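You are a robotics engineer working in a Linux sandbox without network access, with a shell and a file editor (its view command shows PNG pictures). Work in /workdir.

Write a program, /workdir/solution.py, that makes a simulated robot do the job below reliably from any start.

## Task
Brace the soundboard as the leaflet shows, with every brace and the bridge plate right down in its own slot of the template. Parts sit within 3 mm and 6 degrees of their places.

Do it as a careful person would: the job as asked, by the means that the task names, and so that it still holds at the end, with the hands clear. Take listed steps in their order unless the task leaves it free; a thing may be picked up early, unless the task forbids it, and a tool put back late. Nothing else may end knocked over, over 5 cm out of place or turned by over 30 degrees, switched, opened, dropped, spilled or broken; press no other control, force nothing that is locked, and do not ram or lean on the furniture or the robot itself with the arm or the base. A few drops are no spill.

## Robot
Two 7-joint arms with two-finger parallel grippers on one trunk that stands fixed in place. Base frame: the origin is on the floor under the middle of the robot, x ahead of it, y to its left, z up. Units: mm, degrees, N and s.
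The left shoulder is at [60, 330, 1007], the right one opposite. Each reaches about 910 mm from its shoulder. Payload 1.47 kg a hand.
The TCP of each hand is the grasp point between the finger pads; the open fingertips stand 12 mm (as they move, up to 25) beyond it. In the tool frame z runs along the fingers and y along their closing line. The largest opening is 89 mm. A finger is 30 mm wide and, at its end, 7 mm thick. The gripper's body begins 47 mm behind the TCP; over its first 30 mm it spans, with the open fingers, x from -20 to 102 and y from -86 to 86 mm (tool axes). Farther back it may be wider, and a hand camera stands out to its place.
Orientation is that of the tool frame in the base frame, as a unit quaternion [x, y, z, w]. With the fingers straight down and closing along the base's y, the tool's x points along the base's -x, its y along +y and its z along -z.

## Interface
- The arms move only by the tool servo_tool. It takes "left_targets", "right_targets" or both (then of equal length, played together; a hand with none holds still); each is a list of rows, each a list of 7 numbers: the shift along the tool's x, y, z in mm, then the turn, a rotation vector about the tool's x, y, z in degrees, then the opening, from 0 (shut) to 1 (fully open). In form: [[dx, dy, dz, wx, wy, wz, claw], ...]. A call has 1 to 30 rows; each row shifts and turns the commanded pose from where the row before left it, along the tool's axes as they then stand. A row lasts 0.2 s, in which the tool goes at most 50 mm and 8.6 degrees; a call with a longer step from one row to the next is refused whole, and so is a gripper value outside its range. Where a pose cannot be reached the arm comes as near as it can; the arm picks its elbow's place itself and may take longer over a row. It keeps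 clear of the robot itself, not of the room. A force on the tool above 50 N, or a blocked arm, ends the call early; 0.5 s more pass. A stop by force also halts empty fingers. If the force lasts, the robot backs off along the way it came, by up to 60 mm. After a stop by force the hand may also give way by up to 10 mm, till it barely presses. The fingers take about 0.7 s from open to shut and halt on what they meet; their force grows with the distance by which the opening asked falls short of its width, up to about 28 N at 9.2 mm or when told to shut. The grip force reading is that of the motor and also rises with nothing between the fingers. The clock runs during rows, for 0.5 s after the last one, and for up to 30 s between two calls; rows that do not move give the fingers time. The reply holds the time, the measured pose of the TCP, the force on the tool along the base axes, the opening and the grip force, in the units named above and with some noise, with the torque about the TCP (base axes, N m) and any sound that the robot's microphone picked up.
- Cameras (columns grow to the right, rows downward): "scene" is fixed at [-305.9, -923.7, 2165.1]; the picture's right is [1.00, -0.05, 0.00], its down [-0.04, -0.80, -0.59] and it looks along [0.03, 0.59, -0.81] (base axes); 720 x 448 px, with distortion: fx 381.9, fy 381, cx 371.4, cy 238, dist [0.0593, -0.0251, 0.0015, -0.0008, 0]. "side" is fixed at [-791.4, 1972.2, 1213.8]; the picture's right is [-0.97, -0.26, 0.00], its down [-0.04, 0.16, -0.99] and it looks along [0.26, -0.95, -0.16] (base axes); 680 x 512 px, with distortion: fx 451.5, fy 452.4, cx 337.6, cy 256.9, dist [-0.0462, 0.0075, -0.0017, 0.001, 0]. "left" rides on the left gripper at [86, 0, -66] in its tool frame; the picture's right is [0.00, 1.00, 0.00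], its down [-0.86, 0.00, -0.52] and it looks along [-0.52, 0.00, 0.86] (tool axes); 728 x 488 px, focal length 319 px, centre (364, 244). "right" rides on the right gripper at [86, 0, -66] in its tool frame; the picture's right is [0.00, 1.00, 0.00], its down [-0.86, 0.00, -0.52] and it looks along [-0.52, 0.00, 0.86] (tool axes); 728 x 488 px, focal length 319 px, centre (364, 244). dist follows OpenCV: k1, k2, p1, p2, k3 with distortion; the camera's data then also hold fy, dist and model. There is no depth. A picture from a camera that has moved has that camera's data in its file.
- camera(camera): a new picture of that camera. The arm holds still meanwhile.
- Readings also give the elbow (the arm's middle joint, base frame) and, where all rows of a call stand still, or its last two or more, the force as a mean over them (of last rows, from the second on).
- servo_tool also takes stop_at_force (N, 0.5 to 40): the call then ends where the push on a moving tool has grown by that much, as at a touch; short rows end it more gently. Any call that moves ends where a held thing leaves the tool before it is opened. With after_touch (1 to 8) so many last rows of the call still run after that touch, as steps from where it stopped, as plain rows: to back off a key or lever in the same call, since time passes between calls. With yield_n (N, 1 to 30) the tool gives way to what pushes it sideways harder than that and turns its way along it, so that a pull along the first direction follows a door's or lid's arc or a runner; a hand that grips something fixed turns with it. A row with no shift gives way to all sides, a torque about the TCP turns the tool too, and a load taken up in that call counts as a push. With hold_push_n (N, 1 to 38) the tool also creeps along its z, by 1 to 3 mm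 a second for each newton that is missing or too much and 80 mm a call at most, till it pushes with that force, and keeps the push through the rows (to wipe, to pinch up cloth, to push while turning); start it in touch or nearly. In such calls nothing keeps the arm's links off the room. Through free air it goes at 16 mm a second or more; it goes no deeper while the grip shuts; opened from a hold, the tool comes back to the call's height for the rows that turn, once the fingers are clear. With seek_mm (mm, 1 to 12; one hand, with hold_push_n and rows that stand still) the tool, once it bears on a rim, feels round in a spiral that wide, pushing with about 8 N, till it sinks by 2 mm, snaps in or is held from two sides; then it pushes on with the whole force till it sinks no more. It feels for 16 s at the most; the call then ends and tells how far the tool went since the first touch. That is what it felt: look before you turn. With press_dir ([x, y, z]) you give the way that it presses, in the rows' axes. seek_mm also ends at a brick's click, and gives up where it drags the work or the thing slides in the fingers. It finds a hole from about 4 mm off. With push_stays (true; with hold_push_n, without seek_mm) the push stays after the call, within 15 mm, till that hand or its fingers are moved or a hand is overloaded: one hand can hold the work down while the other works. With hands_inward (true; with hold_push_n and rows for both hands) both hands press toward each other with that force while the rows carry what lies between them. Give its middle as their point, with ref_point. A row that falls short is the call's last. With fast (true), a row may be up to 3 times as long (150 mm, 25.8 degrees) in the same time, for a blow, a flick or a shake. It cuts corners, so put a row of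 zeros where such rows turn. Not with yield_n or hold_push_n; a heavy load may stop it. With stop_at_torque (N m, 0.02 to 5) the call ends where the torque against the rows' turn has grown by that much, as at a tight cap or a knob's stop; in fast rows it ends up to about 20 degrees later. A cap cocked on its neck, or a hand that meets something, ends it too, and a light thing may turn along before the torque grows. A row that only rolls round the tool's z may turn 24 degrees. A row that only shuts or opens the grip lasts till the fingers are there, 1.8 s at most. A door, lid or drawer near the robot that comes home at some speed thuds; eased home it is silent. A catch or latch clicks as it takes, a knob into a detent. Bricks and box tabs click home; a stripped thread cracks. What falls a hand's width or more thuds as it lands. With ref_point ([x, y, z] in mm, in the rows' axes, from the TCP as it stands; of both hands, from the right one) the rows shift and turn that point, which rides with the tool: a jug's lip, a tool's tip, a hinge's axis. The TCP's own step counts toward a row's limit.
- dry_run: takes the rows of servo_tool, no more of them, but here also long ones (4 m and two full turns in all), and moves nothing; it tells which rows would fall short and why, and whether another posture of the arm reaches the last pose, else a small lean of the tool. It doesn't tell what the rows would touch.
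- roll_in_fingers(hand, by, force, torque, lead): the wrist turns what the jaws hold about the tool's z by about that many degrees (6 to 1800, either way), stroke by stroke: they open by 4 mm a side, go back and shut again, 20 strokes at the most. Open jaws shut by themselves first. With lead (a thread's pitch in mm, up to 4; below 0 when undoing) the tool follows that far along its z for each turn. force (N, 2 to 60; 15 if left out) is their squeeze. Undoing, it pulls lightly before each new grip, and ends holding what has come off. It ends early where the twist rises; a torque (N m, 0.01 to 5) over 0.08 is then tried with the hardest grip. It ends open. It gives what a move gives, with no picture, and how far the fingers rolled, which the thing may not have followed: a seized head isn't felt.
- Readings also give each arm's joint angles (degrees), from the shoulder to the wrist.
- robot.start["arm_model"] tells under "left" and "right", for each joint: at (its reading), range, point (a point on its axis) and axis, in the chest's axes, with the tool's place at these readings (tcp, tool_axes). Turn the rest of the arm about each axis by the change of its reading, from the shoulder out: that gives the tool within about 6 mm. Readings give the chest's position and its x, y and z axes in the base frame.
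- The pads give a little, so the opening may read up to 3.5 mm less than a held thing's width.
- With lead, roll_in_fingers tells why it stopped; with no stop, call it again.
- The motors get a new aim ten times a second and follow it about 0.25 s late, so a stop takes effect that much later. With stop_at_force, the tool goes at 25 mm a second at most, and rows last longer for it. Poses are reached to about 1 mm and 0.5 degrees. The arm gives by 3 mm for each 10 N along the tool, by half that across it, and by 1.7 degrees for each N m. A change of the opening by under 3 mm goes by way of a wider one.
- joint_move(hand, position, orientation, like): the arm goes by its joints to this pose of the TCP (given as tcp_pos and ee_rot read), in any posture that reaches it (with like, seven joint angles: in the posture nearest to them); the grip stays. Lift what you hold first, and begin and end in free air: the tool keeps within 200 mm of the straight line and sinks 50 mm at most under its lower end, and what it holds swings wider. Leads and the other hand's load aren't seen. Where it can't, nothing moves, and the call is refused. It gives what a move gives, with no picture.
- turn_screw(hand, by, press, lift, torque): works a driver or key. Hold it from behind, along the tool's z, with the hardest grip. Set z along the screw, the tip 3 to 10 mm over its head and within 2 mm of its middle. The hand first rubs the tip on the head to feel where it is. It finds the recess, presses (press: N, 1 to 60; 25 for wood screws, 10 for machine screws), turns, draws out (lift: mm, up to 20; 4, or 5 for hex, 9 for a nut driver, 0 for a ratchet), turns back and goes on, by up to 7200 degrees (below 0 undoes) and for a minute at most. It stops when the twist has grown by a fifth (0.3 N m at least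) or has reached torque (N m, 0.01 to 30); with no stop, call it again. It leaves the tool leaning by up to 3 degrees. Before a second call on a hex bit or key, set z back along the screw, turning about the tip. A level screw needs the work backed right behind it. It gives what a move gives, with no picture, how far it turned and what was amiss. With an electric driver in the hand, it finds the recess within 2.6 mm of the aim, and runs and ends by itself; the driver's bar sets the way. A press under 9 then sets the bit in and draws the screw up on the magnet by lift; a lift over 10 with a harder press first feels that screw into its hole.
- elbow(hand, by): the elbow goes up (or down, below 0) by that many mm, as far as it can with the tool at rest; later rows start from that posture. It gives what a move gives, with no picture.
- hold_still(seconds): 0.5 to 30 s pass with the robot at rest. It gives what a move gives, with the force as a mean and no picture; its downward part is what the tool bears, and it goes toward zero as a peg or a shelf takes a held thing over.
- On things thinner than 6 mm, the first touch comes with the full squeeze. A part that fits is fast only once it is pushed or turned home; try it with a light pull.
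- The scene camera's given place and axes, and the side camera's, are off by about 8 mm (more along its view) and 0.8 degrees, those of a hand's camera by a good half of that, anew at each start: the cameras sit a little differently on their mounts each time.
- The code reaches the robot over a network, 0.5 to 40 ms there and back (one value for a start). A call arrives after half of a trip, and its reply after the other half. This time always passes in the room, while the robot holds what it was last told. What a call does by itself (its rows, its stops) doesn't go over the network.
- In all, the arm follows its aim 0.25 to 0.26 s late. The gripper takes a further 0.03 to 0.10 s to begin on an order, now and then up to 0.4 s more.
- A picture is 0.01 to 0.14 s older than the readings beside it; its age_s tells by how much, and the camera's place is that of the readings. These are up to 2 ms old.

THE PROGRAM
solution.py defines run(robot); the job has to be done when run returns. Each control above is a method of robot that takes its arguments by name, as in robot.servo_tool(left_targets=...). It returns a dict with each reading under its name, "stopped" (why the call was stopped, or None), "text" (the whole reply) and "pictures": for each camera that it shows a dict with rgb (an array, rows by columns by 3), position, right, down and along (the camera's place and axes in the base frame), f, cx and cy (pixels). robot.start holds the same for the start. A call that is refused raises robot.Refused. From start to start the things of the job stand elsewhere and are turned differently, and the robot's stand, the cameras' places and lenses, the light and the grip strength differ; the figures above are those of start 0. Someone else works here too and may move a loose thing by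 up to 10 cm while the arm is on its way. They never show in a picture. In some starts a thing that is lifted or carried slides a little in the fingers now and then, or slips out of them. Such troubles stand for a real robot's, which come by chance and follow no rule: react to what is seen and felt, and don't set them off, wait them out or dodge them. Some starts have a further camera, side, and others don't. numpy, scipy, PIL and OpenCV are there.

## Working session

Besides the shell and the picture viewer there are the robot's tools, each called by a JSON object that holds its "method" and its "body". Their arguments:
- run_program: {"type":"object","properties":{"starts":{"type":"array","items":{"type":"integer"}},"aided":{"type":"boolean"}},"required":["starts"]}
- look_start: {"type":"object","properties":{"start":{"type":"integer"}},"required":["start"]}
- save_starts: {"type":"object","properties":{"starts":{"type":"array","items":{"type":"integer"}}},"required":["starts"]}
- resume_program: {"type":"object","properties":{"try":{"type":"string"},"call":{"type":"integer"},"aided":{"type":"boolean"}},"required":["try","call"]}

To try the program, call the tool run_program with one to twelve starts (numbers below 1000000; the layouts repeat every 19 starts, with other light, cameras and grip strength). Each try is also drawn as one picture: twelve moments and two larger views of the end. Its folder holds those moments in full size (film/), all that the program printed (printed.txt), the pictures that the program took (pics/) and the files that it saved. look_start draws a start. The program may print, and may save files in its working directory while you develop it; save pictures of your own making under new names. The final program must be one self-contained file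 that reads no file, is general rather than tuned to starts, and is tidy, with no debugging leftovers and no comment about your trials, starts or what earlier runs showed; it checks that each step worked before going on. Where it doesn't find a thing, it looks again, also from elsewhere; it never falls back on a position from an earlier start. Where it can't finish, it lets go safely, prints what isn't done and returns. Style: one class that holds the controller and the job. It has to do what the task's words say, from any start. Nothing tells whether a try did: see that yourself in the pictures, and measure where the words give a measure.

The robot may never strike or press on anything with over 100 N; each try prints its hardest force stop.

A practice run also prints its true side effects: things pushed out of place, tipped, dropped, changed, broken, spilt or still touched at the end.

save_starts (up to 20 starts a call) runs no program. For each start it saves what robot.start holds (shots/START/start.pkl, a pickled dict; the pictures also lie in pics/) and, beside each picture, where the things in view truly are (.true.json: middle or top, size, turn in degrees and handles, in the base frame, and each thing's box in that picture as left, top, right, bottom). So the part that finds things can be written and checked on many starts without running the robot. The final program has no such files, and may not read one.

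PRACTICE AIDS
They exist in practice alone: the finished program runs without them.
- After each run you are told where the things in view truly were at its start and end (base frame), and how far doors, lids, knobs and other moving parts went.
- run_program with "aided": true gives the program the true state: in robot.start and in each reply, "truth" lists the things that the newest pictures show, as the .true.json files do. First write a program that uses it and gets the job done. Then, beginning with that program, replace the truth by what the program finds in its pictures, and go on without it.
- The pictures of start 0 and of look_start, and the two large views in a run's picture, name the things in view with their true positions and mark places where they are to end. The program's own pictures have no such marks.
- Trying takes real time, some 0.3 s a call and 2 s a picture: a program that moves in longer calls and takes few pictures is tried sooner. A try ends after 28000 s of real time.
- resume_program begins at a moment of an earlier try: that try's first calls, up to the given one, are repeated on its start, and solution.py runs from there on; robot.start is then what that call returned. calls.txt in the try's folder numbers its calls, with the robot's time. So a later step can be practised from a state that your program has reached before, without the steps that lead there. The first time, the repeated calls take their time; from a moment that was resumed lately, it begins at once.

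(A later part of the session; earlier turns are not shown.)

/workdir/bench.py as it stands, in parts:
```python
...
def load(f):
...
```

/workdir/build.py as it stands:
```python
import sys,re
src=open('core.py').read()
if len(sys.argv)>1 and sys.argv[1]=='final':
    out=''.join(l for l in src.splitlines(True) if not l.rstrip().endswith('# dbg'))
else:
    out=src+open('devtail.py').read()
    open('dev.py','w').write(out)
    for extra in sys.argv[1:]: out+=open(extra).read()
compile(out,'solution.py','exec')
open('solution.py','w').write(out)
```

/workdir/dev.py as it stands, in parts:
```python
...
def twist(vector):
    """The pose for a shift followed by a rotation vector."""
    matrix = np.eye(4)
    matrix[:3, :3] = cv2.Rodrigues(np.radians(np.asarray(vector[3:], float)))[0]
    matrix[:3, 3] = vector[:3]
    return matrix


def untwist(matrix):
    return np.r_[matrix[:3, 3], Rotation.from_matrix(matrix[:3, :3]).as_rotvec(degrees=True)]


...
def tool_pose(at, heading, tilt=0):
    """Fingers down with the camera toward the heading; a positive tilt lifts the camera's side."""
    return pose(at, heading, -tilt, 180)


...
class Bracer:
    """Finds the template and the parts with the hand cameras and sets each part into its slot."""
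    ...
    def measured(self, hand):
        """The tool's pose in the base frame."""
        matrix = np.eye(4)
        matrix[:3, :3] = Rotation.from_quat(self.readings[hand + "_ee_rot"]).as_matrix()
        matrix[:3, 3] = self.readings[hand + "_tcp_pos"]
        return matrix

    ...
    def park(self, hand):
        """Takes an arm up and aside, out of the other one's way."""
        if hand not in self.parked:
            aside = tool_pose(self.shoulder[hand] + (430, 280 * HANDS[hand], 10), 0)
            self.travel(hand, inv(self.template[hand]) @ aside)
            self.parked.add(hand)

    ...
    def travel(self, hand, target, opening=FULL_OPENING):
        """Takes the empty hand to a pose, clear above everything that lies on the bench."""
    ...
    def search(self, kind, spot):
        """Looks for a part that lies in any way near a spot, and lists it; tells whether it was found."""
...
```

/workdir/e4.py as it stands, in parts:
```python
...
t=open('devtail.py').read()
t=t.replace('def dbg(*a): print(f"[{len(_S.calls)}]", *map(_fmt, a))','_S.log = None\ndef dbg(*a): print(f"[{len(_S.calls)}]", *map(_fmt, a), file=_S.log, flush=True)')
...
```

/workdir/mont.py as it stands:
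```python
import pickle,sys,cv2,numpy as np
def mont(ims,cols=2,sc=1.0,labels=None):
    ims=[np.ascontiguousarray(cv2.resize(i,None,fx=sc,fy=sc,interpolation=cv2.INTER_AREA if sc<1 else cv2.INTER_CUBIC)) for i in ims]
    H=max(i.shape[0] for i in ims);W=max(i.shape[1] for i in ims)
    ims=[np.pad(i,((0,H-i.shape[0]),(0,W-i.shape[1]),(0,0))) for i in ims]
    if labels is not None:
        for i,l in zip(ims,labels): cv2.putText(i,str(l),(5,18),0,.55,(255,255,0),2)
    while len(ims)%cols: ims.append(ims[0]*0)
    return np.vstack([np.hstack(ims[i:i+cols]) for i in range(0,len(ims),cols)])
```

```bash
cd /workdir && cat pics.py; python3 pics.py runs/017_start1017 138,141,103,106; awk -F'[][]' '$2>=175 && $2<=585' runs/017_start1017/log.txt | grep "touch\|truth\|seated\|plan\|ASTRAY\|wiggle" | sed 's/  */ /g' | cut -c1-170 | awk '/touch/{n++; if(n%4!=1) next} {print}' | tail -90
```

```text
import sys,pickle,cv2
from mont import *
d=sys.argv[1]; start,calls=pickle.load(open(d+'/rec.pkl','rb'))
ns=[int(a) for a in sys.argv[2].split(',')]
ims=[cv2.imdecode(list(calls[n-1][2]['pictures'].values())[0]['rgb'],1) for n in ns]
cv2.imwrite('v/a.png',mont(ims,int(sys.argv[3]) if len(sys.argv)>3 else 2,float(sys.argv[4]) if len(sys.argv)>4 else 1.,ns)[...,::-1])
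[183] touch [0. 0.] 6.21 [ 0.26 0.1 6.21 0.26 -0.2 -0.05] [0.0, -0.2, 0.4] [-0.05, -0.02, 0.0]
[187] touch [1.6 0. ] 4.61 [ 0.51 0.08 4.61 0.1 -0.01 -0.04] [0.6, 0.7, 0.8] [0.01, 0.0, -0.05]
[191] touch [2.4 0. ] 4.01 [ 2.15 0.11 4.01 0.14 0.1 -0.04] [-1.1, -0.1, 0.8] [-0.07, 0.03, 0.03]
[195] touch [3.4 0. ] 3.81 [ 2.2 -0.3 3.81 0.05 0.14 0.22] [-0.5, -0.6, 1.1] [0.0, -0.01, -0.02]
[206] truth bridging brace [24.82 24.08 14.4 ] -135.00 2 [761.0, 788.0]
[206] seated? bridging brace [203, 206] [ 1.63 0.79 4.71 -0. -2.11 0.16] ends [-1.85 11.28] 1.00 369
[206] plan bridging brace right cost 2.40 from [ 25.48 24.35 4.77 -134.84 -2.07 0. ] to [ 26.15 26.15 0. -135. 0. 0. ] grip [ 0.79 -0. 32.35 180. -6. 180. ]
[217] touch [0. 0.] 6.15 [-0.31 0.18 6.16 0.14 -0.31 -0.04] [-0.9, -0.8, 0.9] [-0.02, 0.03, 0.0]
[221] touch [1.6 0. ] 4.05 [ 1.37 0.08 4.06 0.08 -0.16 -0.04] [-0.1, 1.0, 1.3] [0.01, 0.01, -0.01]
[225] touch [2.4 0. ] 3.85 [ 1.8 0.21 3.85 -0.19 0.08 0.13] [0.2, 0.6, 0.6] [-0.04, 0.03, 0.02]
[229] touch [3.4 0. ] 4.15 [ 1.72 0.6 4.15 -0.25 0.23 0.13] [-0.5, 1.2, 0.2] [0.01, 0.07, 0.0]
[239] truth bridging brace [25.82 24.08 14.4 ] -135.00 2 [761.0, 788.0]
[239] seated? bridging brace [236, 239] [ 3.5 0.99 4.53 -0. -1.82 0.21] ends [-1.14 10.19] 0.99 372
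[251] seated? notched brace [242, 245, 248, 251] [-0.61 1.92 2.52 -0. -0.19 -0.07] ends [1.92 3.13] 0.33 303
[258] truth notched brace [-23.99 27.15 7.53] -45.00 62 [761.0, 777.0]
[258] seated? notched brace [255, 258] [-0.22 1.81 3.04 0. -0.86 0.28] ends [0.37 5.71] 0.35 128
[271] truth notched brace [-24.18 27.08 8.4 ] -45.00 62 [761.0, 777.0]
[271] plan bridging brace right cost 2.40 from [ 24.33 22.93 4.53 -134.78 -1.81 0. ] to [ 26.15 26.15 0. -135. 0. 0. ] grip [ 0.79 -0. 32.35 180. -6. 180. ]
[283] touch [-0.8 0. ] 7.54 [-0.22 0.54 7.53 -0.1 -0.32 -0.03] [0.1, -0.6, 0.0] [-0.03, 0.04, 0.03]
[287] touch [-1.6 0. ] 8.14 [-1.26 0.66 8.13 -0.02 -0.11 -0.14] [0.2, -1.5, 0.4] [0.02, 0.03, 0.01]
[291] touch [-2.6 0. ] 8.74 [-2.89 1.16 8.73 -0.02 -0.11 -0.14] [-1.3, 0.1, -0.2] [-0.05, 0.03, -0.02]
[295] touch [ 2.6 -0.8] 4.34 [ 2.49 -0.01 4.33 0.31 -0.24 -0.05] [-1.1, -0.7, 0.4] [0.01, 0.01, 0.03]
[299] touch [ 2.6 -1.5] 3.84 [ 3.24 -0.82 3.84 -0.13 0.19 0.02] [0.5, -1.4, 1.3] [0.01, -0.04, -0.08]
[303] touch [-1. 0.] 4.84 [ 1.25 0.08 4.83 -0.17 -0.17 -0.13] [-4.0, -1.3, 3.0] [0.11, -0.01, -0.01]
[312] truth bridging brace [24.82 25.08 14.4 ] -135.00 2 [761.0, 788.0]
[312] seated? bridging brace [309, 312] [ 1.98 0.64 4.95 0. -1.87 -0.02] ends [-0.87 10.77] 0.99 372
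[312] plan bridging brace right cost 2.40 from [ 24.68 23.79 4.95 -135.02 -1.86 0. ] to [ 26.15 26.15 0. -135. 0. 0. ] grip [ 0.79 -0. 32.35 180. -6. 180. ]
[325] touch [0.8 0. ] 5.02 [ 1.1 0.16 5.02 0.11 -0.13 0.22] [-0.7, -0.6, 1.0] [-0.08, 0.05, -0.06]
[329] touch [1.6 0. ] 5.02 [ 0.97 0.41 5.02 0.16 -0.02 0.36] [-0.3, -0.2, 1.0] [-0.06, 0.04, -0.01]
[333] touch [2.6 0. ] 4.42 [ 1.95 0.34 4.42 -0.2 0. 0.34] [0.1, -1.0, 0.3] [0.01, 0.02, 0.02]
[344] truth bridging brace [26.82 26.08 14.4 ] -135.00 2 [761.0, 789.0]
[344] seated? bridging brace [341, 344] [ 1.17 0.75 5.63 0. -1.83 0.13] ends [-0.05 11.32] 0.99 371
[344] plan bridging brace right cost 2.40 from [ 25.85 24.82 5.64 -134.86 -1.83 0. ] to [ 26.15 26.15 0. -135. 0. 0. ] grip [ 0.79 -0. 32.35 180. -6. 180. ]
[355] touch [0. 0.] 6.18 [-0.36 0.73 6.18 -0.02 -0.26 -0.25] [-0.3, -0.2, 0.8] [-0.01, 0.0, -0.01]
[359] touch [0. 0.8] 6.38 [-0.57 0.94 6.38 -0.02 -0.26 -0.25] [-0.1, 0.5, 0.0] [-0.03, 0.06, 0.0]
[363] touch [0. 1.5] 7.38 [-0.62 0.97 7.38 0.02 -0.16 -0.29] [-1.1, 0.3, 0.4] [0.01, 0.02, 0.01]
[367] touch [3.6 0. ] 5.58 [ 2.08 0.78 5.58 0.08 -0.05 0.11] [-0.4, 0.1, 0.9] [-0.01, 0.0, 0.05]
[375] truth bridging brace [24.82 24.08 14.4 ] -135.00 2 [761.0, 788.0]
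[375] seated? bridging brace [372, 375] [ 2.97 0.84 4.35 0. -1.96 0.15] ends [-1.74 10.44] 0.99 373
[375] plan bridging brace right cost 2.40 from [ 24.65 23.47 4.35 -134.85 -1.97 0. ] to [ 26.15 26.15 0. -135. 0. 0. ] grip [ 0.79 -0. 32.35 180. -6. 180. ]
[389] touch [ 0. -0.8] 6.75 [-0.88 -0.72 6.75 0.04 -0.12 0.11] [-0.3, 0.2, -0.2] [0.0, 0.0, -0.03]
[393] touch [0.8 0. ] 4.55 [ 0.42 -0.1 4.55 0.13 -0.16 -0.15] [-2.9, -2.4, 1.8] [0.01, -0.01, 0.06]
[397] touch [0. 0.] 4.55 [ 0.38 0.01 4.55 -0.03 0.03 -0.14] [-3.5, -2.5, 1.3] [0.14, -0.1, 0.06]
[401] touch [-1. 0.] 6.05 [ 0.21 0.52 6.05 -0.13 0.07 -0.03] [-6.1, -4.0, 3.2] [0.09, -0.1, 0.08]
[412] truth bridging brace [24.82 25.08 14.4 ] -135.00 2 [761.0, 788.0]
[412] seated? bridging brace [409, 412] [-14.02 -0.55 3.9 0. -2.07 -0.06] ends [-2.52 10.33] 0.90 314
[424] seated? notched brace [415, 418, 421, 424] [-1.52 1.91 2.5 -0. -0.23 -0.04] ends [1.78 3.23] 0.32 289
[431] truth notched brace [-24.99 28.15 7.53] -45.00 62 [761.0, 777.0]
[431] seated? notched brace [428, 431] [-0.33 1.92 3.95 -0. -0.65 0.29] ends [1.91 5.98] 0.37 136
[445] truth notched brace [-25.18 28.08 8.4 ] -45.00 62 [761.0, 777.0]
[445] plan bridging brace right cost 2.40 from [ 24.1 24.87 4.5 -135.06 -2.15 0. ] to [ 26.15 26.15 0. -135. 0. 0. ] grip [ 0.79 -0. 32.35 180. -6. 180. ]
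[456] touch [0. 0.] 5.90 [-0.46 0.13 5.9 0.18 -0.35 -0.04] [0.8, -0.2, 0.1] [-0.07, 0.05, -0.03]
[460] touch [1.6 0. ] 3.90 [ 1.54 -0.48 3.9 -0.04 -0.26 -0.03] [0.3, 0.8, 0.3] [-0.05, 0.03, 0.05]
[464] touch [2.4 0. ] 3.60 [ 1.59 0.19 3.6 -0.1 -0.11 -0.14] [-0.7, 0.4, 1.7] [-0.02, 0.0, -0.05]
[468] touch [3.4 0. ] 3.30 [ 1.98 0.42 3.3 0.06 -0.04 0.11] [0.6, 0.7, 1.0] [0.0, 0.0, 0.0]
[478] truth bridging brace [24.82 25.08 13.4 ] -135.00 2 [761.0, 788.0]
[478] seated? bridging brace [475, 478] [-10.69 0.06 4.57 0. -1.81 0.06] ends [-1.06 10.2 ] 0.90 320
[478] plan bridging brace right cost 2.40 from [ 24.44 24.33 5.03 -134.95 -1.85 0. ] to [ 26.15 26.15 0. -135. 0. 0. ] grip [ 0.79 -0. 32.35 180. -6. 180. ]
[490] touch [-0.8 0. ] 7.42 [-0.83 -0.18 7.42 -0.25 -0.21 -0.02] [-1.3, -0.4, 0.4] [-0.04, 0.04, -0.01]
[494] touch [ 0.8 -0.8] 5.02 [ 0.23 -0.82 5.02 -0.25 -0.21 -0.13] [0.9, 0.4, 1.1] [-0.03, 0.0, 0.01]
[498] touch [ 0.8 -1.5] 5.32 [ 0.46 -0.97 5.32 0.11 -0.23 -0.15] [2.6, -1.3, -1.3] [-0.07, -0.01, 0.0]
[502] touch [-2.8 0. ] 5.72 [-0.22 -1.14 5.72 -0.07 -0.66 -0.18] [-0.2, -1.2, 0.6] [-0.02, 0.01, -0.05]
[503] ASTRAY [ 2.85 -0.96 -6.57 -0.11 0.03 0.24] [] [27.4, 51.0, -6.9, 71.3, 9.4, 52.7, -26.9]
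[506] touch [4.4 0. ] 2.53 [ 2.07 -0.46 2.53 0. 0.69 0.11] [2.8, 1.3, 0.7] [0.0, -0.07, -0.01]
[510] touch [3.6 0. ] 3.23 [ 2.6 -0.03 3.23 -0.12 0.11 -0.03] [-1.2, 0.0, 0.5] [0.07, -0.02, 0.02]
[514] touch [2.6 0. ] 2.52 [ 1.28 -0.34 2.53 -0.03 0.33 0.01] [0.1, 0.2, -0.7] [0.01, -0.02, -0.01]
[518] touch [5.2 0. ] 4.42 [0.54 0.02 4.43 0.11 0.64 0.11] [-1.2, -0.2, 0.2] [-0.04, 0.0, 0.0]
[526] truth bridging brace [24.82 25.08 14.4 ] -135.00 2 [761.0, 788.0]
[526] seated? bridging brace [523, 526] [ 1.42 0.18 4.38 0. -1.89 0.09] ends [-1.49 10.25] 0.99 369
[526] plan bridging brace right cost 2.40 from [ 24.39 24.14 4.4 -134.91 -1.84 0. ] to [ 26.15 26.15 0. -135. 0. 0. ] grip [ 0.79 -0. 32.35 180. -6. 180. ]
[540] touch [ 0. -0.8] 5.71 [-0.5 0.59 5.71 -0.02 -0.25 -0.29] [-0.3, 0.6, 0.5] [-0.05, 0.01, -0.02]
[544] touch [0.8 0. ] 2.41 [-0.19 0.26 2.42 0.13 0.44 -0.25] [-0.4, -1.1, 0.1] [0.04, -0.05, 0.02]
[553] truth bridging brace [25.82 27.08 8.4 ] -135.00 0 [761.0, 778.0]
[553] seated? bridging brace [550, 553] [-0.13 -0.36 -0.23 -0. -0.16 -0.08] ends [-0.73 0.27] 0.99 369
[553] plan bridge plate right cost 1.58 from [ -59.88 -446.2 -7. -3.66 0. 0. ] to [ 0. 63. 0. 0. 0. 0.] grip [ 0. 0. 20.39 0. 0. 180. ]
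[577] truth bridge plate [-0.18 63.07 1.39] -90.00 0 [761.0, 764.0]
[577] seated? bridge plate [574, 577] [ 0.16 -0.2 1.05 0. -0.19 0.12] ends [0.83 1.27] 1.00 205
[577] plan long tone bar left cost 0.22 from [-97.26 291.07 -21. 0.63 0. 0. ] to [ -7.36 147.59 0. -21.45 0. 0. ] grip [ 0. 0. 30.87 0. 0. 180. ]
```

View /workdir/v/a.png

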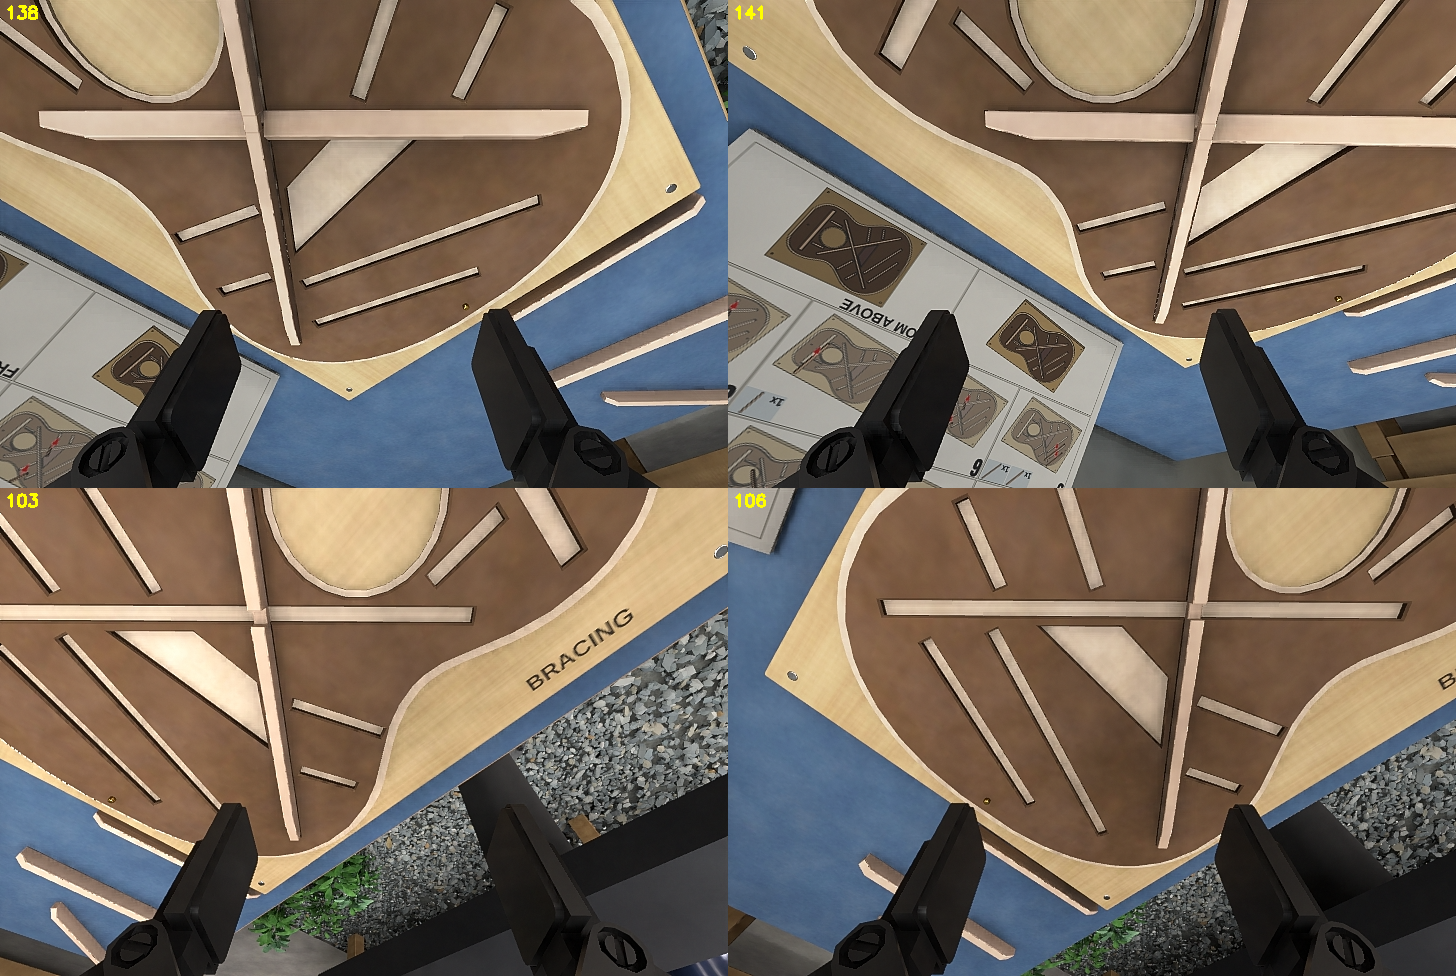

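```bash
cd /workdir && cat > lap.py <<'E'
import glob,re,sys
for d in sorted(glob.glob('runs/*/log.txt')):
    if len(sys.argv)>1 and d[5:8]<sys.argv[1]: continue
    on=False; out=[]; cur=[]; notched=''
    for l in open(d):
        if '=====' in l:
            if cur: out.append(cur)
            on='bridging' in l; cur=[]
        if 'seated? notched' in l and not out and not on: notched=re.sub(r' +',' ',l.split('] ',2)[2].split(']')[0])
        if on and '] touch' in l:
            m=re.search(r'touch \[(.*?)\] (\S+) \[(.*?)\]',l); o=[float(x) for x in m[1].split()]; a=[float(x) for x in m[3].split()]
            cur.append(f"({o[0]:g},{o[1]:g}|{a[0]:.1f},{a[1]:.1f},y{a[5]:.2f})={float(m[2]):.1f}")
        if on and 'seated? bridging' in l: cur.append('ends'+re.sub(r' +',' ',l.split('ends')[1].split(']')[0])+']')
    if cur: out.append(cur)
    if out: print(d[5:-8],'N',notched[:12],'|',len(out),' '.join(out[0][:9]),'...' if len(out[0])>9 else '',out[0][-1] if len(out[0])>9 else '')
E
python3 lap.py
```

```text
009_start1 N [ 0.34 0.63  | 1 (0,0|-0.2,-0.2,y0.25)=-0.4 ends [-0.56 0.04]  
009_start10 N [-0.17 -0.5  | 1 (0,0|0.3,0.3,y0.07)=0.6 ends [-0.02 0.14]  
009_start11 N [ 0.92 0.28  | 1 (0,0|-0.9,0.6,y-0.03)=3.0 (-0.8,0|-1.2,0.3,y-0.02)=2.4 (0.8,0|-0.5,0.2,y-0.16)=1.1 (0,0|-0.7,0.4,y-0.15)=1.6 (1.6,0|-0.3,0.3,y-0.15)=-0.4 ends [-0.06 -0.03]  
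009_start6 N [-0.7 0.49 - | 1 (0,0|-0.0,-0.0,y0.04)=1.0 ends [-0.5 -1.12]  
009_start7 N [-0.04 0.33  | 1 (0,0|-0.3,0.7,y-0.05)=1.5 (-0.8,0|-0.8,0.6,y-0.17)=3.0 (0.8,0|-0.0,0.5,y-0.07)=-0.3 ends [-1.06 -0.15]  
010_start1 N [-0.11 0.04  | 1 (0,0|-0.7,-0.2,y-0.01)=1.5 (-0.8,0|-0.7,0.1,y-0.01)=1.5 (0.8,0|-0.7,-0.5,y0.03)=1.4 (0,-0.8|-0.8,-0.6,y0.04)=1.3 (0,0.8|-0.8,0.4,y0.04)=1.3 (-1.6,0|-0.7,-0.5,y0.04)=1.3 (1.6,0|0.2,-0.1,y0.03)=1.1 (0,-1.5|-0.2,-0.7,y0.04)=1.1 (0,1.5|0.0,0.3,y0.06)=1.1 ... ends [ 0.41 -0.51]
010_start11 N [-0.51 -0.46 | 1 (0,0|0.2,0.1,y-0.34)=-0.4 ends [-1.03 -0.52]  
010_start12 N [-0.96 -0.12 | 1 (0,0|-1.0,1.6,y-0.15)=7.3 (-0.8,0|-1.3,1.1,y-0.36)=7.4 (0.8,0|-0.6,0.1,y0.00)=-0.3 ends [ 0.25 -0.68]  
010_start13 N [ 0.52 0.37  | 1 (0,0|-0.6,0.1,y-0.07)=1.6 (-0.8,0|-0.3,-0.0,y-0.07)=-0.3 ends [-0.65 0.09]  
010_start14 N [ 0.02 0.16  | 1 (0,0|-0.5,0.3,y0.07)=-0.1 ends [-0.81 0.45]  
010_start16 N [-1.28 -0.55 | 1 (0,0|-0.6,-0.3,y-0.13)=-0.3 ends [-0.53 0.38]  
010_start17 N [-0.97 -0.45 | 1 (0,0|0.1,0.4,y0.04)=16.3 (-0.8,0|-1.2,0.2,y-0.11)=2.9 (-1.6,0|-1.3,0.3,y-0.11)=2.9 (0,0|-1.3,-0.0,y-0.11)=2.7 (-0.8,-0.8|-1.3,-0.0,y-0.22)=2.7 (-0.8,0.8|-1.3,0.1,y-0.07)=2.6 (-2.4,0|-1.3,0.4,y-0.07)=2.8 (0.8,0|-0.3,0.1,y-0.22)=2.5 (-0.8,-1.5|-0.9,0.0,y-0.22)=2.3 ... ends [-0.48 -0.41]
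010_start9 N [ 0.01 0.26  | 2 (0,0|0.6,0.2,y0.21)=0.5  
012_start1001 N [-1.3 0.02 - | 1 (0,0|0.0,0.4,y0.06)=-0.5 ends [-0.79 -0.63]  
012_start1007 N [-0.95 0.13  | 1 (0,0|0.1,0.3,y0.07)=0.2 ends [-0.34 -0.22]  
012_start1009 N [-1. 0.12 -0 | 1 (0,0|-0.5,0.1,y0.08)=0.9 ends [0.31 0.15]  
012_start1011 N [-1.58 0.1 - | 1 (0,0|-0.2,-0.5,y0.02)=1.1 (-0.8,0|-0.6,-0.6,y0.02)=1.6 (0.8,0|0.7,-0.2,y0.02)=-0.4 ends [-0.51 -0.59]  
012_start1017 N [-0.75 0.43  | 1 (0,0|-0.7,1.1,y-0.18)=8.6 (-0.8,0|-0.9,1.1,y-0.17)=8.6 (0.8,0|-0.2,0.6,y-0.17)=1.0 (0,0|-0.2,0.6,y-0.17)=1.1 (1.6,0|0.6,0.6,y-0.17)=0.9 ends [-0.58 -1.19]  
012_start1019 N [ 0.66 0.22  | 1 (0,0|-0.6,-0.1,y0.14)=0.0 ends [-1.33 -0.8 ]  
012_start14 N [-1.16 -0.16 | 1 (0,0|-0.2,0.2,y-0.10)=-0.1 ends [-0.18 -0.46]  
017_start1011 N [ 0.61 -0.14 | 1 (0,0|-0.1,0.1,y0.09)=-0.1 ends [-0.33 0.76]  
017_start1016 N [ 0.79 0.49  | 2 (0,0|0.6,1.0,y0.25)=-1.4  
017_start1017 N [-0.92 0.23  | 11 (0,0|-0.1,1.0,y-0.15)=7.2 (-0.8,0|-0.7,0.9,y-0.05)=6.7 (0.8,0|0.6,0.2,y-0.05)=6.6 (0,-0.8|-0.3,0.2,y-0.05)=4.7 (-0.8,-0.8|-0.7,0.1,y-0.04)=4.8 (0.8,-0.8|1.0,0.3,y-0.04)=4.5 (0,-1.6|-0.3,-0.5,y-0.15)=4.6 (0,0|0.1,0.5,y0.11)=4.8 (-1.6,-0.8|-1.0,0.3,y-0.04)=4.7 ... ends [-1.14 9.29]
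017_start1019 N [-0.15 -0.26 | 1 (0,0|-0.0,-0.4,y0.01)=-0.5 ends [-0.87 -0.34]  
```

```bash
cd /workdir && python3 - <<'E'
import pickle
start,calls=pickle.load(open('runs/017_start1017/rec.pkl','rb'))
for n in range(113,123):
    name,k,r=calls[n-1]
    print(n,name,list(r['pictures']), [(t['name'],t['centre'],t['tilt']) for t in r.get('truth') or [] if 'ched' in t['name'] or 'ging' in t['name']], r['right_force'],r['right_ft_torque'],r['stopped'])
print(calls[117][2]['text'])
E
cat resume.py x1.py snap.py; sed -n 105,125p runs/017_start1017/calls.txt
```

```text
113 servo_tool [] [('notched brace', [644.0, -54.0, 769.0], 0), ('bridging brace', [637.0, -377.0, 748.0], 0)] [0.0, -0.5, 1.1] [0.02, 0.01, -0.01] None
114 servo_tool [] [('notched brace', [644.0, -54.0, 769.0], 0), ('bridging brace', [637.0, -376.0, 749.0], 0)] [0.8, 0.6, -0.2] [0.03, 0.01, -0.06] None
115 servo_tool [] [('notched brace', [644.0, -54.0, 769.0], 0), ('bridging brace', [637.0, -378.0, 806.0], 0)] [0.8, 0.0, -0.3] [0.05, -0.03, -0.01] None
116 servo_tool [] [('notched brace', [644.0, -54.0, 769.0], 0), ('bridging brace', [697.0, -53.0, 806.0], 0)] [1.3, -0.5, -0.1] [0.04, -0.02, 0.03] None
117 servo_tool [] [('notched brace', [644.0, -54.0, 769.0], 0), ('bridging brace', [696.0, -53.0, 792.0], 0)] [0.2, 0.6, -0.4] [0.0, 0.01, 0.0] None
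118 servo_tool [] [('notched brace', [644.0, -54.0, 769.0], 1), ('bridging brace', [697.0, -54.0, 777.0], 1)] [0.3, 0.2, -0.3] [0.01, 0.0, 0.0] stopped in row 20 (right hand): the force on the tool changed by as much as was asked; the commanded pose now lies on the row's line, as far along as the tool got
119 servo_tool [] [('notched brace', [644.0, -53.0, 769.0], 0), ('bridging brace', [698.0, -54.0, 777.0], 1)] [-0.1, 0.2, 0.8] [0.0, -0.01, 0.02] stopped in row 13 (right hand): the force on the tool changed by as much as was asked; the commanded pose now lies on the row's line, as far along as the tool got
120 servo_tool [] [('notched brace', [646.0, -52.0, 769.0], 54), ('bridging brace', [696.0, -55.0, 777.0], 1)] [0.1, 0.3, 0.0] [0.02, -0.01, 0.01] stopped in row 13 (right hand): the force on the tool changed by as much as was asked; the commanded pose now lies on the row's line, as far along as the tool got
121 servo_tool [] [('notched brace', [646.0, -51.0, 769.0], 48), ('bridging brace', [697.0, -54.0, 775.0], 2)] [-0.8, 0.0, 0.7] [0.06, -0.04, 0.01] stopped in row 13 (right hand): the force on the tool changed by as much as was asked; the commanded pose now lies on the row's line, as far along as the tool got
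122 servo_tool [] [('notched brace', [646.0, -52.0, 770.0], 42), ('bridging brace', [697.0, -54.0, 775.0], 2)] [-1.2, -0.3, 1.3] [-0.01, 0.04, 0.0] stopped in row 11 (right hand): the force on the tool changed by as much as was asked; the commanded pose now lies on the row's line, as far along as the tool got
time_s: 224.0
left_tcp_pos: [489.8, 609.5, 1016.8]
left_ee_rot: [1.0, 0.003, -0.001, 0.0]
left_force: [-0.6, -0.2, 0.1]
left_ft_torque: [-0.01, 0.01, 0.01]
left_gripper_width: 88.9
left_grasp_force: 0.0
left_joint angles: [-7.2, 7.7, -27.6, 100.4, 3.7, 72.9, -35.4]
left_elbow: [141.2, 362.8, 1290.7]
right_tcp_pos: [696.5, -55.0, 799.9]
right_ee_rot: [-0.381, 0.923, 0.018, 0.048]
right_force: [0.3, 0.2, -0.3]
right_ft_torque: [0.01, 0.0, 0.0]
right_gripper_width: 9.0
right_grasp_force: 28.0
right_joint angles: [41.1, 55.3, -29.7, 68.9, 31.3, 57.6, 142.8]
right_elbow: [279.1, -173.4, 1136.9]
right joints allow a turn about the tool's z of: [40.0, -350.0]
chest position: [-0.1, 0.0, 1007.1]
chest axes: [[1.0, 0.0, 0.0], [0.0, 1.0, 0.0], [0.0, 0.0, 1.0]]
stopped in row 20 (right hand): the force on the tool changed by as much as was asked; the commanded pose now lies on the row's line, as far along as the tool got


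# ---------------- development only: goes on from a stored state ----------------
import glob
def _resumed(robot):
    for f in glob.glob("/workdir/states/*.pkl"):
        st = pickle.load(open(f, "rb"))
        if all(norm(np.subtract(st["readings"][h + "_tcp_pos"], robot.start[h + "_tcp_pos"])) < 5 for h in HANDS):
            b = Bracer(Record(start={**st["readings"]})); b.__dict__.update(st); b.robot = robot; b.readings.update(robot.start)
            dbg("resumed", f); return b
    raise RuntimeError("no state")
def _run(robot): experiment(_resumed(robot))
def experiment(b):
    part = b.loose.pop(); b.aim = {h: b.measured(h) for h in HANDS}; b.search(part.kind, part.pose[:3, 3])
    part = b.loose[-1]; hand = "left" if part.pose[1, 3] > 0 else "right"; s = HANDS[hand]
    for rep, depth in enumerate((1.0, 2.5)):
        tall = SIZES[part.kind][2] if quarter_turns(part.pose) % 2 == 0 else SIZES[part.kind][1]
        c = apply(part.pose, (0, 0, SIZES[part.kind][2] / 2)) + (0, s * 2, tall / 2)
        touch = tool_pose(c, 0) @ pose((0, 0, -fingertip(0)))
        b.travel(hand, raised(touch, 45), 0)
        b.move(hand, raised(touch, 6), step=8)
        b.move(hand, raised(touch, -4), step=1.2, stop_at_force=6)
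        here = b.tool(hand); dbg("touch at", here[2, 3] - touch[2, 3])
        b.move(hand, raised(here, -depth), step=1)
        b.move(hand, pose((-15 * rep, 12 - 12 * rep, -depth)) @ here, step=4)
        b.move(hand, raised(b.tool(hand), 30), step=8)
        b.loose.pop(); b.search(part.kind, c); part = b.loose[-1]
"""snap.py DIR N: replays a run with its own code and stores the controller's state at the first fill from call N on."""
import sys,pickle,importlib.util,io,contextlib,cv2,os,numpy as np
src=open('harvest.py').read(); exec(src[:src.index('for d in sys.argv')])
d,N=sys.argv[1],int(sys.argv[2])
spec=importlib.util.spec_from_file_location('m',d+'/solution.py'); m=importlib.util.module_from_spec(spec); spec.loader.exec_module(m)
m._S.out='v'; m.dbg_image=lambda *a:None; orig=m.Bracer.fill
def fill(self,*a):
    if self.robot.i>=N:
        os.makedirs('states',exist_ok=True); f=f"states/{d.split('/')[-1]}_{self.robot.i}.pkl"
        pickle.dump({k:v for k,v in self.__dict__.items() if k not in('robot','rng','dropped')},open(f,'wb')); print(f,file=sys.stderr); raise End()
    return orig(self,*a)
m.Bracer.fill=fill
with contextlib.redirect_stdout(io.StringIO()):
    try: m.Bracer(Fake(d,m)).run()
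    except End: pass
105 195.8 s hold_still
106 195.8 s camera
107 200.8 s servo_tool
108 203.9 s servo_tool
109 203.9 s dry_run
110 205.0 s hold_still
111 205.0 s camera
112 207.7 s servo_tool
113 209.8 s servo_tool
114 211.0 s servo_tool
115 212.5 s servo_tool
116 218.2 s servo_tool
117 219.4 s servo_tool
118 224.0 s servo_tool
119 227.2 s servo_tool
120 230.3 s servo_tool
121 233.4 s servo_tool
122 236.1 s servo_tool
123 238.9 s servo_tool
124 241.8 s servo_tool
125 244.5 s servo_tool
```

```bash
cd /workdir && grep -A4 REFUSED runs/*/log.txt | grep -v "move\|ASTRAY\|raise\|\^\^" | cut -c1-330 | head -30; awk -F'[][]' '$2>=595 && $2<=622' runs/012_start1009/log.txt | grep -v "guess\|match" | sed 's/  */ /g' | cut -c1-250
```

```text
runs/010_start9/log.txt:[387] REFUSED  67, in call
runs/010_start9/log.txt-    return self._answer()
--
runs/012_start1009/log.txt:[608] REFUSED  67, in call
runs/012_start1009/log.txt-    return self._answer()
--
runs/017_start1016/log.txt:[217] REFUSED  67, in call
runs/017_start1016/log.txt-    return self._answer()
--
runs/017_start1016/log.txt:[262] REFUSED  67, in call
runs/017_start1016/log.txt-    return self._answer()
[596] fresh 596 [ 0.3 0. 0.09 0. 0.23 -0. ] 1.00 40
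[597] move right [ -89.08 -247.48 47.03 -33.4 5.48 -179.94] err [ 0.45 0.04 0.66 0.06 -0.01 0.02] F [0.5, 0.4, -0.7] w 26.30 q7 25.80 t 1196.60 
[598] move right [ -88.56 -247.07 24.53 -33.39 5.4 -179.79] err [ 0.52 -0.59 -0.86 0.21 0.07 0.02] F [-1.9, -1.0, 3.6] w 26.30 q7 24.60 t 1198.70 
[599] gripped 15.90 28.10 [-0.3, -0.7, 3.0] rel [ 1.17 -0.61 -0.22 -0.12 0.17 0.03]
[600] move right [ -87.89 -248.18 57.83 -33.41 5.27 179.76] err [ 0.78 -0.03 2.06 -0.23 0.03 0.04] F [-0.6, 1.1, 0.4] w 15.90 q7 26.60 t 1201.00 
[602] move right [-175.1 32.31 96.72 150.94 3.92 134.9 ] err [0.75 0.87 1.6 0.04 0.19 0.09] F [0.9, -0.3, -0.4] w 15.90 q7 25.50 t 1210.00 
[603] move left [-97.61 93.75 149.53 -25.16 0.23 135.2 ] err [ 0.18 -1.47 2.91 0.23 -0.18 0.14] F [0.0, -0.4, 0.5] w 26.40 q7 -31.50 t 1213.50 
[604] move left [-115.59 61.53 113.09 -24.79 0.2 134.99] err [-2.41 -1.26 -0.31 0.02 0.1 -0.11] F [0.5, -0.3, 0.3] w 26.40 q7 -33.40 t 1216.20 
[605] move left [-122.03 43.77 95.27 -24.89 0.16 135. ] err [-0.7 -0.56 0.6 0.03 0.06 -0. ] F [0.8, -0.4, 0.4] w 26.40 q7 -33.80 t 1218.50 
[606] gripped 8.20 28.50 [-1.2, -1.5, 1.6] rel [-0.72 0.04 0.64 -0.1 0.02 -0.14]
[608] move right [-202.53 -9.84 145.29 150.94 3.92 134.9 ] err [ 0.07 -1.31 0.42 0. -0. 0. ] F [-0.7, 0.3, -0.1] w 27.80 q7 24.30 t 1222.60 
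[608] REFUSED 67, in call
[609] move right [-181.99 -580.81 255.69 -0.13 -0.16 -179.76] err [-0.4 1.2 -0.3 0.23 0.11 -0. ] F [0.6, 0.3, -0.5] w 88.80 q7 138.70 t 1228.50 
[610] move left [-123.32 44.35 114.17 -24.94 0.27 134.97] err [-1.39 -1.32 0.76 0.01 -0.07 -0.05] F [0.1, -0.4, -0.8] w 8.20 q7 -32.20 t 1229.40 
[611] move left [-150.51 -50.84 65.66 -55.12 -0.01 -179.93] err [-0.71 -0.33 0.58 0.07 -0.01 0.12] F [-0.1, -0.9, -0.1] w 8.20 q7 -15.50 t 1232.80 
[612] move left [-150.63 -51.7 38.15 -55.12 -0.11 -179.88] err [-0.08 0.26 0.08 0.12 0.1 0.12] F [-0.1, 0.1, 0.0] w 8.20 q7 -15.50 t 1234.50 
[613] move left [-149.63 -51.59 27.65 -55.12 -0.22 -179.83] err [ 0.4 -0.62 -3.42 0.17 0.2 0.12] F [-1.1, 1.8, 5.7] w 8.20 q7 -15.60 t 1237.80 
[613] touch [0. 0.] 0.42 [ 0.5 0.75 0.35 0.17 -0.2 -0.12] [-1.1, 1.8, 5.7] [0.02, 0.05, -0.02]
[615] move left [-150.61 -49.83 55.76 -55.12 0.04 -179.83] err [-1.86 -0.22 2. 0. 0. 0. ] F [-0.1, -1.1, 0.0] w 14.80 q7 -15.40 t 1241.00 
[616] move left [-179.44 639.64 255.66 -0.21 0.04 179.85] err [-0.6 0.3 1.1 -0.23 -0. 0.11] F [-0.4, -0.2, 0.0] w 88.80 q7 -38.20 t 1246.00 
[617] ASTRAY [-133.44 -24.33 -11.26 -0.29 -0.06 19.76] ['right hand out of reach, approached as far as the arm can: row 13 (row 13: joint 6 at its end (1 is at the shoulder); short by 20.0 mm and 3.0 degrees)'] [24.8, 60.0, -23.7, 26.5, -159.6, -95.1
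[617] move right [-104.61 -112.27 207.15 70.24 0.01 179.71] err [-133.44 -24.33 -11.26 -0.29 -0.06 19.76] F [-0.6, -0.1, 0.1] w 88.80 q7 124.00 t 1249.40 
[618] joint move right [-0.09 -0.42 0.59 0.04 -0.07 0.05] [30.8, 30.5, 0.5, 77.0, -0.3, 72.7, -58.7] 1254.20 None
[619] move right [ -80.2 20.88 196.39 89.95 0.07 -179.96] err [-0.29 0.08 -0.51 0.04 -0.07 0.05] F [0.5, 0.8, 0.1] w 88.80 q7 -58.70 t 1254.90 
[622] move right [ 33.84 -1.68 209.88 90.73 -6.68 166.81] err [ 1.22 -0.24 -1.82 0.21 -0.12 0.04] F [0.1, 0.5, 0.2] w 88.80 q7 -65.60 t 1257.90 
```

```bash
cd /workdir && grep -h -A7 REFUSED runs/*/log.txt | grep "Refused" | cut -c1-400; for r in 012_start1009:606 012_start1009:608 012_start1009:609 017_start1016:211 017_start1016:215; do python3 - $r <<'E'
import pickle,sys
d,n=sys.argv[1].split(':'); start,calls=pickle.load(open(f'runs/{d}/rec.pkl','rb')); r=calls[int(n)-1][2]
print(d,n,r['left_joint angles'],r['right_joint angles'],r['left_tcp_pos'],r['right_tcp_pos'])
E
done; python3 -c "
import pickle
s,c=pickle.load(open('runs/012_start1009/rec.pkl','rb')); print(s['arm_model']['left']['range'], s['arm_model']['left']['point'])"; grep -h "] gripped" -B1 runs/01[27]*/log.txt | head -0; sed -n 1,12p runs/017_start1016/calls.txt | head -0; grep -n -i refus runs/*/calls.txt | head
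```

```text
Refused: it found no way there; nothing moved
Refused: it found no way there; nothing moved
Refused: it found no way there; nothing moved
Refused: it found no way there; nothing moved
012_start1009 606 [15.8, 33.4, 2.7, 96.9, 48.5, 66.3, -33.7] [-21.9, 32.1, 52.6, 116.1, -159.8, -6.0, 25.4] [547.6, 13.4, 856.7] [494.8, 2.1, 857.6]
012_start1009 608 [15.8, 33.4, 2.6, 96.9, 48.4, 66.3, -33.8] [-44.1, 24.4, 70.6, 123.6, -158.2, -11.7, 24.3] [547.8, 13.8, 856.3] [467.6, -40.2, 906.7]
012_start1009 609 [15.7, 33.4, 2.6, 96.9, 48.4, 66.3, -33.8] [-25.7, 48.8, -25.0, 39.3, -161.2, -94.5, 138.7] [548.1, 13.9, 856.1] [489.5, -611.1, 1017.2]
017_start1016 211 [27.7, 22.7, -9.3, 114.3, 61.3, 61.0, -26.4] [-11.9, 29.0, 38.1, 114.6, 46.9, 34.6, -18.0] [500.0, 21.4, 857.9] [551.9, -10.6, 857.7]
017_start1016 215 [27.7, 20.3, -9.5, 114.2, 59.9, 62.1, -24.1] [-41.0, 7.0, 8.4, 100.4, -0.8, 72.5, -32.6] [499.7, 21.3, 878.2] [491.4, -609.5, 1016.9]
[[-175.0, 175.0], [-116.0, 118.0], [-175.0, 175.0], [-3.0, 181.0], [-175.0, 175.0], [-95.0, 178.0], [-175.0, 175.0]] [[60.0, 330.0, 0.0], [60.0, 330.0, 0.0], [2.7, 433.9, 267.9], [41.8, 404.8, 287.5], [311.7, 182.5, 319.7], [311.7, 182.5, 319.7], [368.6, 132.2, 222.7]]
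```

```bash
cd /workdir && cat > x2.py <<'E'


def _run(robot):
    b = Bracer(robot); out = []
    b.park("left"); hand = "right"
    for at, heading, tilt in (((690, -50, 900), -135, 6), ((590, 50, 900), 45, 0), ((640, -130, 900), -45, 12)):
        b.travel(hand, tool_pose(at, heading, tilt))
        cmd = b.aim[hand].copy(); start = b.measured(hand); cmd = np.eye(4)
        def go(tag, rows, **k):
            nonlocal cmd
            b.readings.update(robot.servo_tool(right_targets=[[*r, 0, 0, 0, 1] for r in rows], **k))
            for r in rows: cmd = cmd @ twist([*r, 0, 0, 0])
            e = untwist(inv(start @ cmd) @ b.measured(hand)); print(tag, np.round(e, 2).tolist(), np.round(cmd[:3, 3], 1).tolist())
        go("down14", [(0, 0, 4.7)] * 3, stop_at_force=8)
        for i in range(2): go("still", [(0, 0, 0)] * 2)
        for i in range(6): go("down3", [(0, 0, 1)] * 3, stop_at_force=8)
        for i in range(4): go("y+.4", [(0, 0.4, 0)])
        for i in range(4): go("y-.4", [(0, -0.4, 0)])
        for i in range(3): go("up3", [(0, 0, -1)] * 3, stop_at_force=8)
        for i in range(3): go("down3", [(0, 0, 1)] * 3, stop_at_force=8)
        print()
E
python3 build.py x2.py
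```

```text
(no output)
```

{"method": "run_program", "body": {"starts": [1017], "aided": true}}

```text
start 1017: the program ran to its end; ended at 95 s after 80 calls; force stops 0; side effects: none; picture: runs/018_start1017/film.png
truly, at the start (base frame, mm): notched brace middle [731.0, 264.0, 748.0], turned -2.0 degrees; bridging brace middle [637.0, -377.0, 748.0], turned 3.0 degrees; wide brace middle [597.0, 349.0, 748.0], turned 175.0 degrees; long tone bar middle [573.0, 211.0, 748.0], turned 1.0 degrees; short tone bar middle [587.0, 480.0, 748.0], turned -43.0 degrees; finger brace middle [509.0, -419.0, 748.0], turned 8.0 degrees; stub brace middle [604.0, -422.0, 748.0], turned 8.0 degrees; stub brace middle [786.0, -430.0, 748.0], turned 5.0 degrees; finger brace middle [496.0, -455.0, 748.0], turned 9.0 degrees; stub brace middle [635.0, -457.0, 748.0], turned 7.0 degrees; stub brace middle [704.0, -475.0, 748.0], turned 1.0 degrees; bridge plate middle [610.0, -526.0, 755.0], turned -94.0 degrees
truly, at the end (base frame, mm): notched brace middle [731.0, 264.0, 748.0], turned -2.0 degrees; bridging brace middle [637.0, -377.0, 748.0], turned 3.0 degrees; wide brace middle [597.0, 349.0, 748.0], turned 175.0 degrees; long tone bar middle [573.0, 211.0, 748.0], turned 1.0 degrees; short tone bar middle [587.0, 480.0, 748.0], turned -43.0 degrees; finger brace middle [509.0, -419.0, 748.0], turned 8.0 degrees; stub brace middle [604.0, -422.0, 748.0], turned 8.0 degrees; stub brace middle [786.0, -430.0, 748.0], turned 5.0 degrees; finger brace middle [496.0, -455.0, 748.0], turned 9.0 degrees; stub brace middle [635.0, -457.0, 748.0], turned 7.0 degrees; stub brace middle [704.0, -475.0, 748.0], turned 1.0 degrees; bridge plate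 middle [610.0, -526.0, 755.0], turned -94.0 degrees; leaflet middle [1011.0, -97.0, 873.0], turned -87.0 degrees; plate rest middle [610.0, -526.0, 747.0], turned -94.0 degrees
 0.0, -0.11] [0.0, 0.0, 20.1]
down3 [0.02, 0.24, 0.4, -0.0, -0.0, 0.0] [0.0, 0.0, 23.1]
down3 [-0.26, 0.09, -0.1, -0.0, 0.0, -0.11] [0.0, 0.0, 26.1]
down3 [-0.12, -0.06, 0.7, -0.0, -0.0, 0.0] [0.0, 0.0, 29.1]
down3 [0.17, 0.22, 0.0, -0.0, -0.0, 0.0] [0.0, 0.0, 32.1]
y+.4 [0.24, -0.25, -0.1, -0.0, 0.0, -0.11] [0.0, 0.4, 32.1]
y+.4 [-0.26, 0.27, -0.3, -0.04, 0.11, 0.0] [0.0, 0.8, 32.1]
y+.4 [-0.05, 0.65, 0.1, -0.0, -0.0, 0.0] [0.0, 1.2, 32.1]
y+.4 [0.09, 0.25, 0.1, -0.0, -0.0, 0.0] [0.0, 1.6, 32.1]
y-.4 [-0.12, -0.41, -0.1, -0.0, 0.0, -0.11] [0.0, 1.2, 32.1]
y-.4 [-0.12, 0.13, -0.1, -0.0, -0.0, 0.0] [0.0, 0.8, 32.1]
y-.4 [-0.12, 0.53, 0.0, -0.0, -0.0, 0.0] [0.0, 0.4, 32.1]
y-.4 [0.17, -0.48, -0.1, -0.0, 0.0, -0.11] [0.0, 0.0, 32.1]
up3 [0.73, 0.37, 0.0, -0.0, -0.0, 0.0] [0.0, 0.0, 29.1]
up3 [-0.55, -0.75, -0.4, -0.0, 0.0, -0.11] [0.0, 0.0, 26.1]
up3 [-0.41, 0.1, 0.2, -0.0, -0.0, 0.0] [0.0, 0.0, 23.1]
down3 [-0.62, -0.12, 0.0, -0.0, -0.0, 0.0] [0.0, 0.0, 26.1]
down3 [-0.33, 0.16, -0.3, -0.0, -0.0, 0.0] [0.0, 0.0, 29.1]
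down3 [-0.33, -0.13, 0.3, -0.0, -0.0, 0.0] [0.0, 0.0, 32.1]

down14 [-0.09, 0.0, -0.11, -0.0, 0.01, 0.04] [0.0, 0.0, 14.1]
still [-0.1, -0.07, -0.42, 0.0, -0.0, -0.0] [0.0, 0.0, 14.1]
still [-0.1, -0.07, -0.42, 0.0, -0.0, -0.0] [0.0, 0.0, 14.1]
down3 [0.11, 0.08, -0.31, 0.0, -0.0, -0.0] [0.0, 0.0, 17.1]
down3 [-0.67, 0.22, 0.31, 0.0, -0.0, -0.0] [0.0, 0.0, 20.1]
down3 [-0.43, 0.78, -0.39, -0.0, 0.01, 0.04] [0.0, 0.0, 23.1]
down3 [-0.51, 0.22, -0.34, 0.0, -0.0, -0.0] [0.0, 0.0, 26.1]
down3 [-0.52, 0.01, 0.44, 0.0, -0.0, -0.0] [0.0, 0.0, 29.1]
down3 [-0.78, 0.29, 0.04, 0.0, -0.0, -0.0] [0.0, 0.0, 32.1]
y+.4 [-0.6, 0.1, 0.19, 0.0, -0.0, -0.0] [0.0, 0.4, 32.1]
y+.4 [-0.58, -0.3, 0.09, 0.0, -0.0, -0.0] [0.0, 0.8, 32.1]
y+.4 [-0.85, 0.72, 0.03, 0.0, -0.0, -0.0] [0.0, 1.2, 32.1]
y+.4 [-0.76, 0.11, -0.05, 0.0, -0.0, -0.0] [0.0, 1.6, 32.1]
y-.4 [-0.78, 0.51, 0.04, 0.0, -0.0, -0.0] [0.0, 1.2, 32.1]
y-.4 [-0.78, 0.91, 0.04, 0.0, -0.0, -0.0] [0.0, 0.8, 32.1]
y-.4 [-0.4, 0.1, -0.08, 0.0, -0.0, -0.0] [0.0, 0.4, 32.1]
y-.4 [-0.49, 0.57, 0.0, 0.0, -0.0, -0.0] [0.0, 0.0, 32.1]
up3 [0.13, 0.5, -0.24, 0.0, -0.0, -0.0] [0.0, 0.0, 29.1]
up3 [-0.41, 0.08, -0.11, 0.0, -0.0, -0.0] [0.0, 0.0, 26.1]
up3 [-0.7, 0.43, -0.86, 0.0, -0.0, -0.0] [0.0, 0.0, 23.1]
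down3 [-0.14, 0.15, -0.36, 0.0, -0.0, -0.0] [0.0, 0.0, 26.1]
down3 [-0.79, 0.36, -0.64, 0.0, -0.0, -0.0] [0.0, 0.0, 29.1]
down3 [-0.26, 0.01, -0.36, 0.0, -0.0, -0.0] [0.0, 0.0, 32.1]

cpu 0.22645430999999994 calls 79
```

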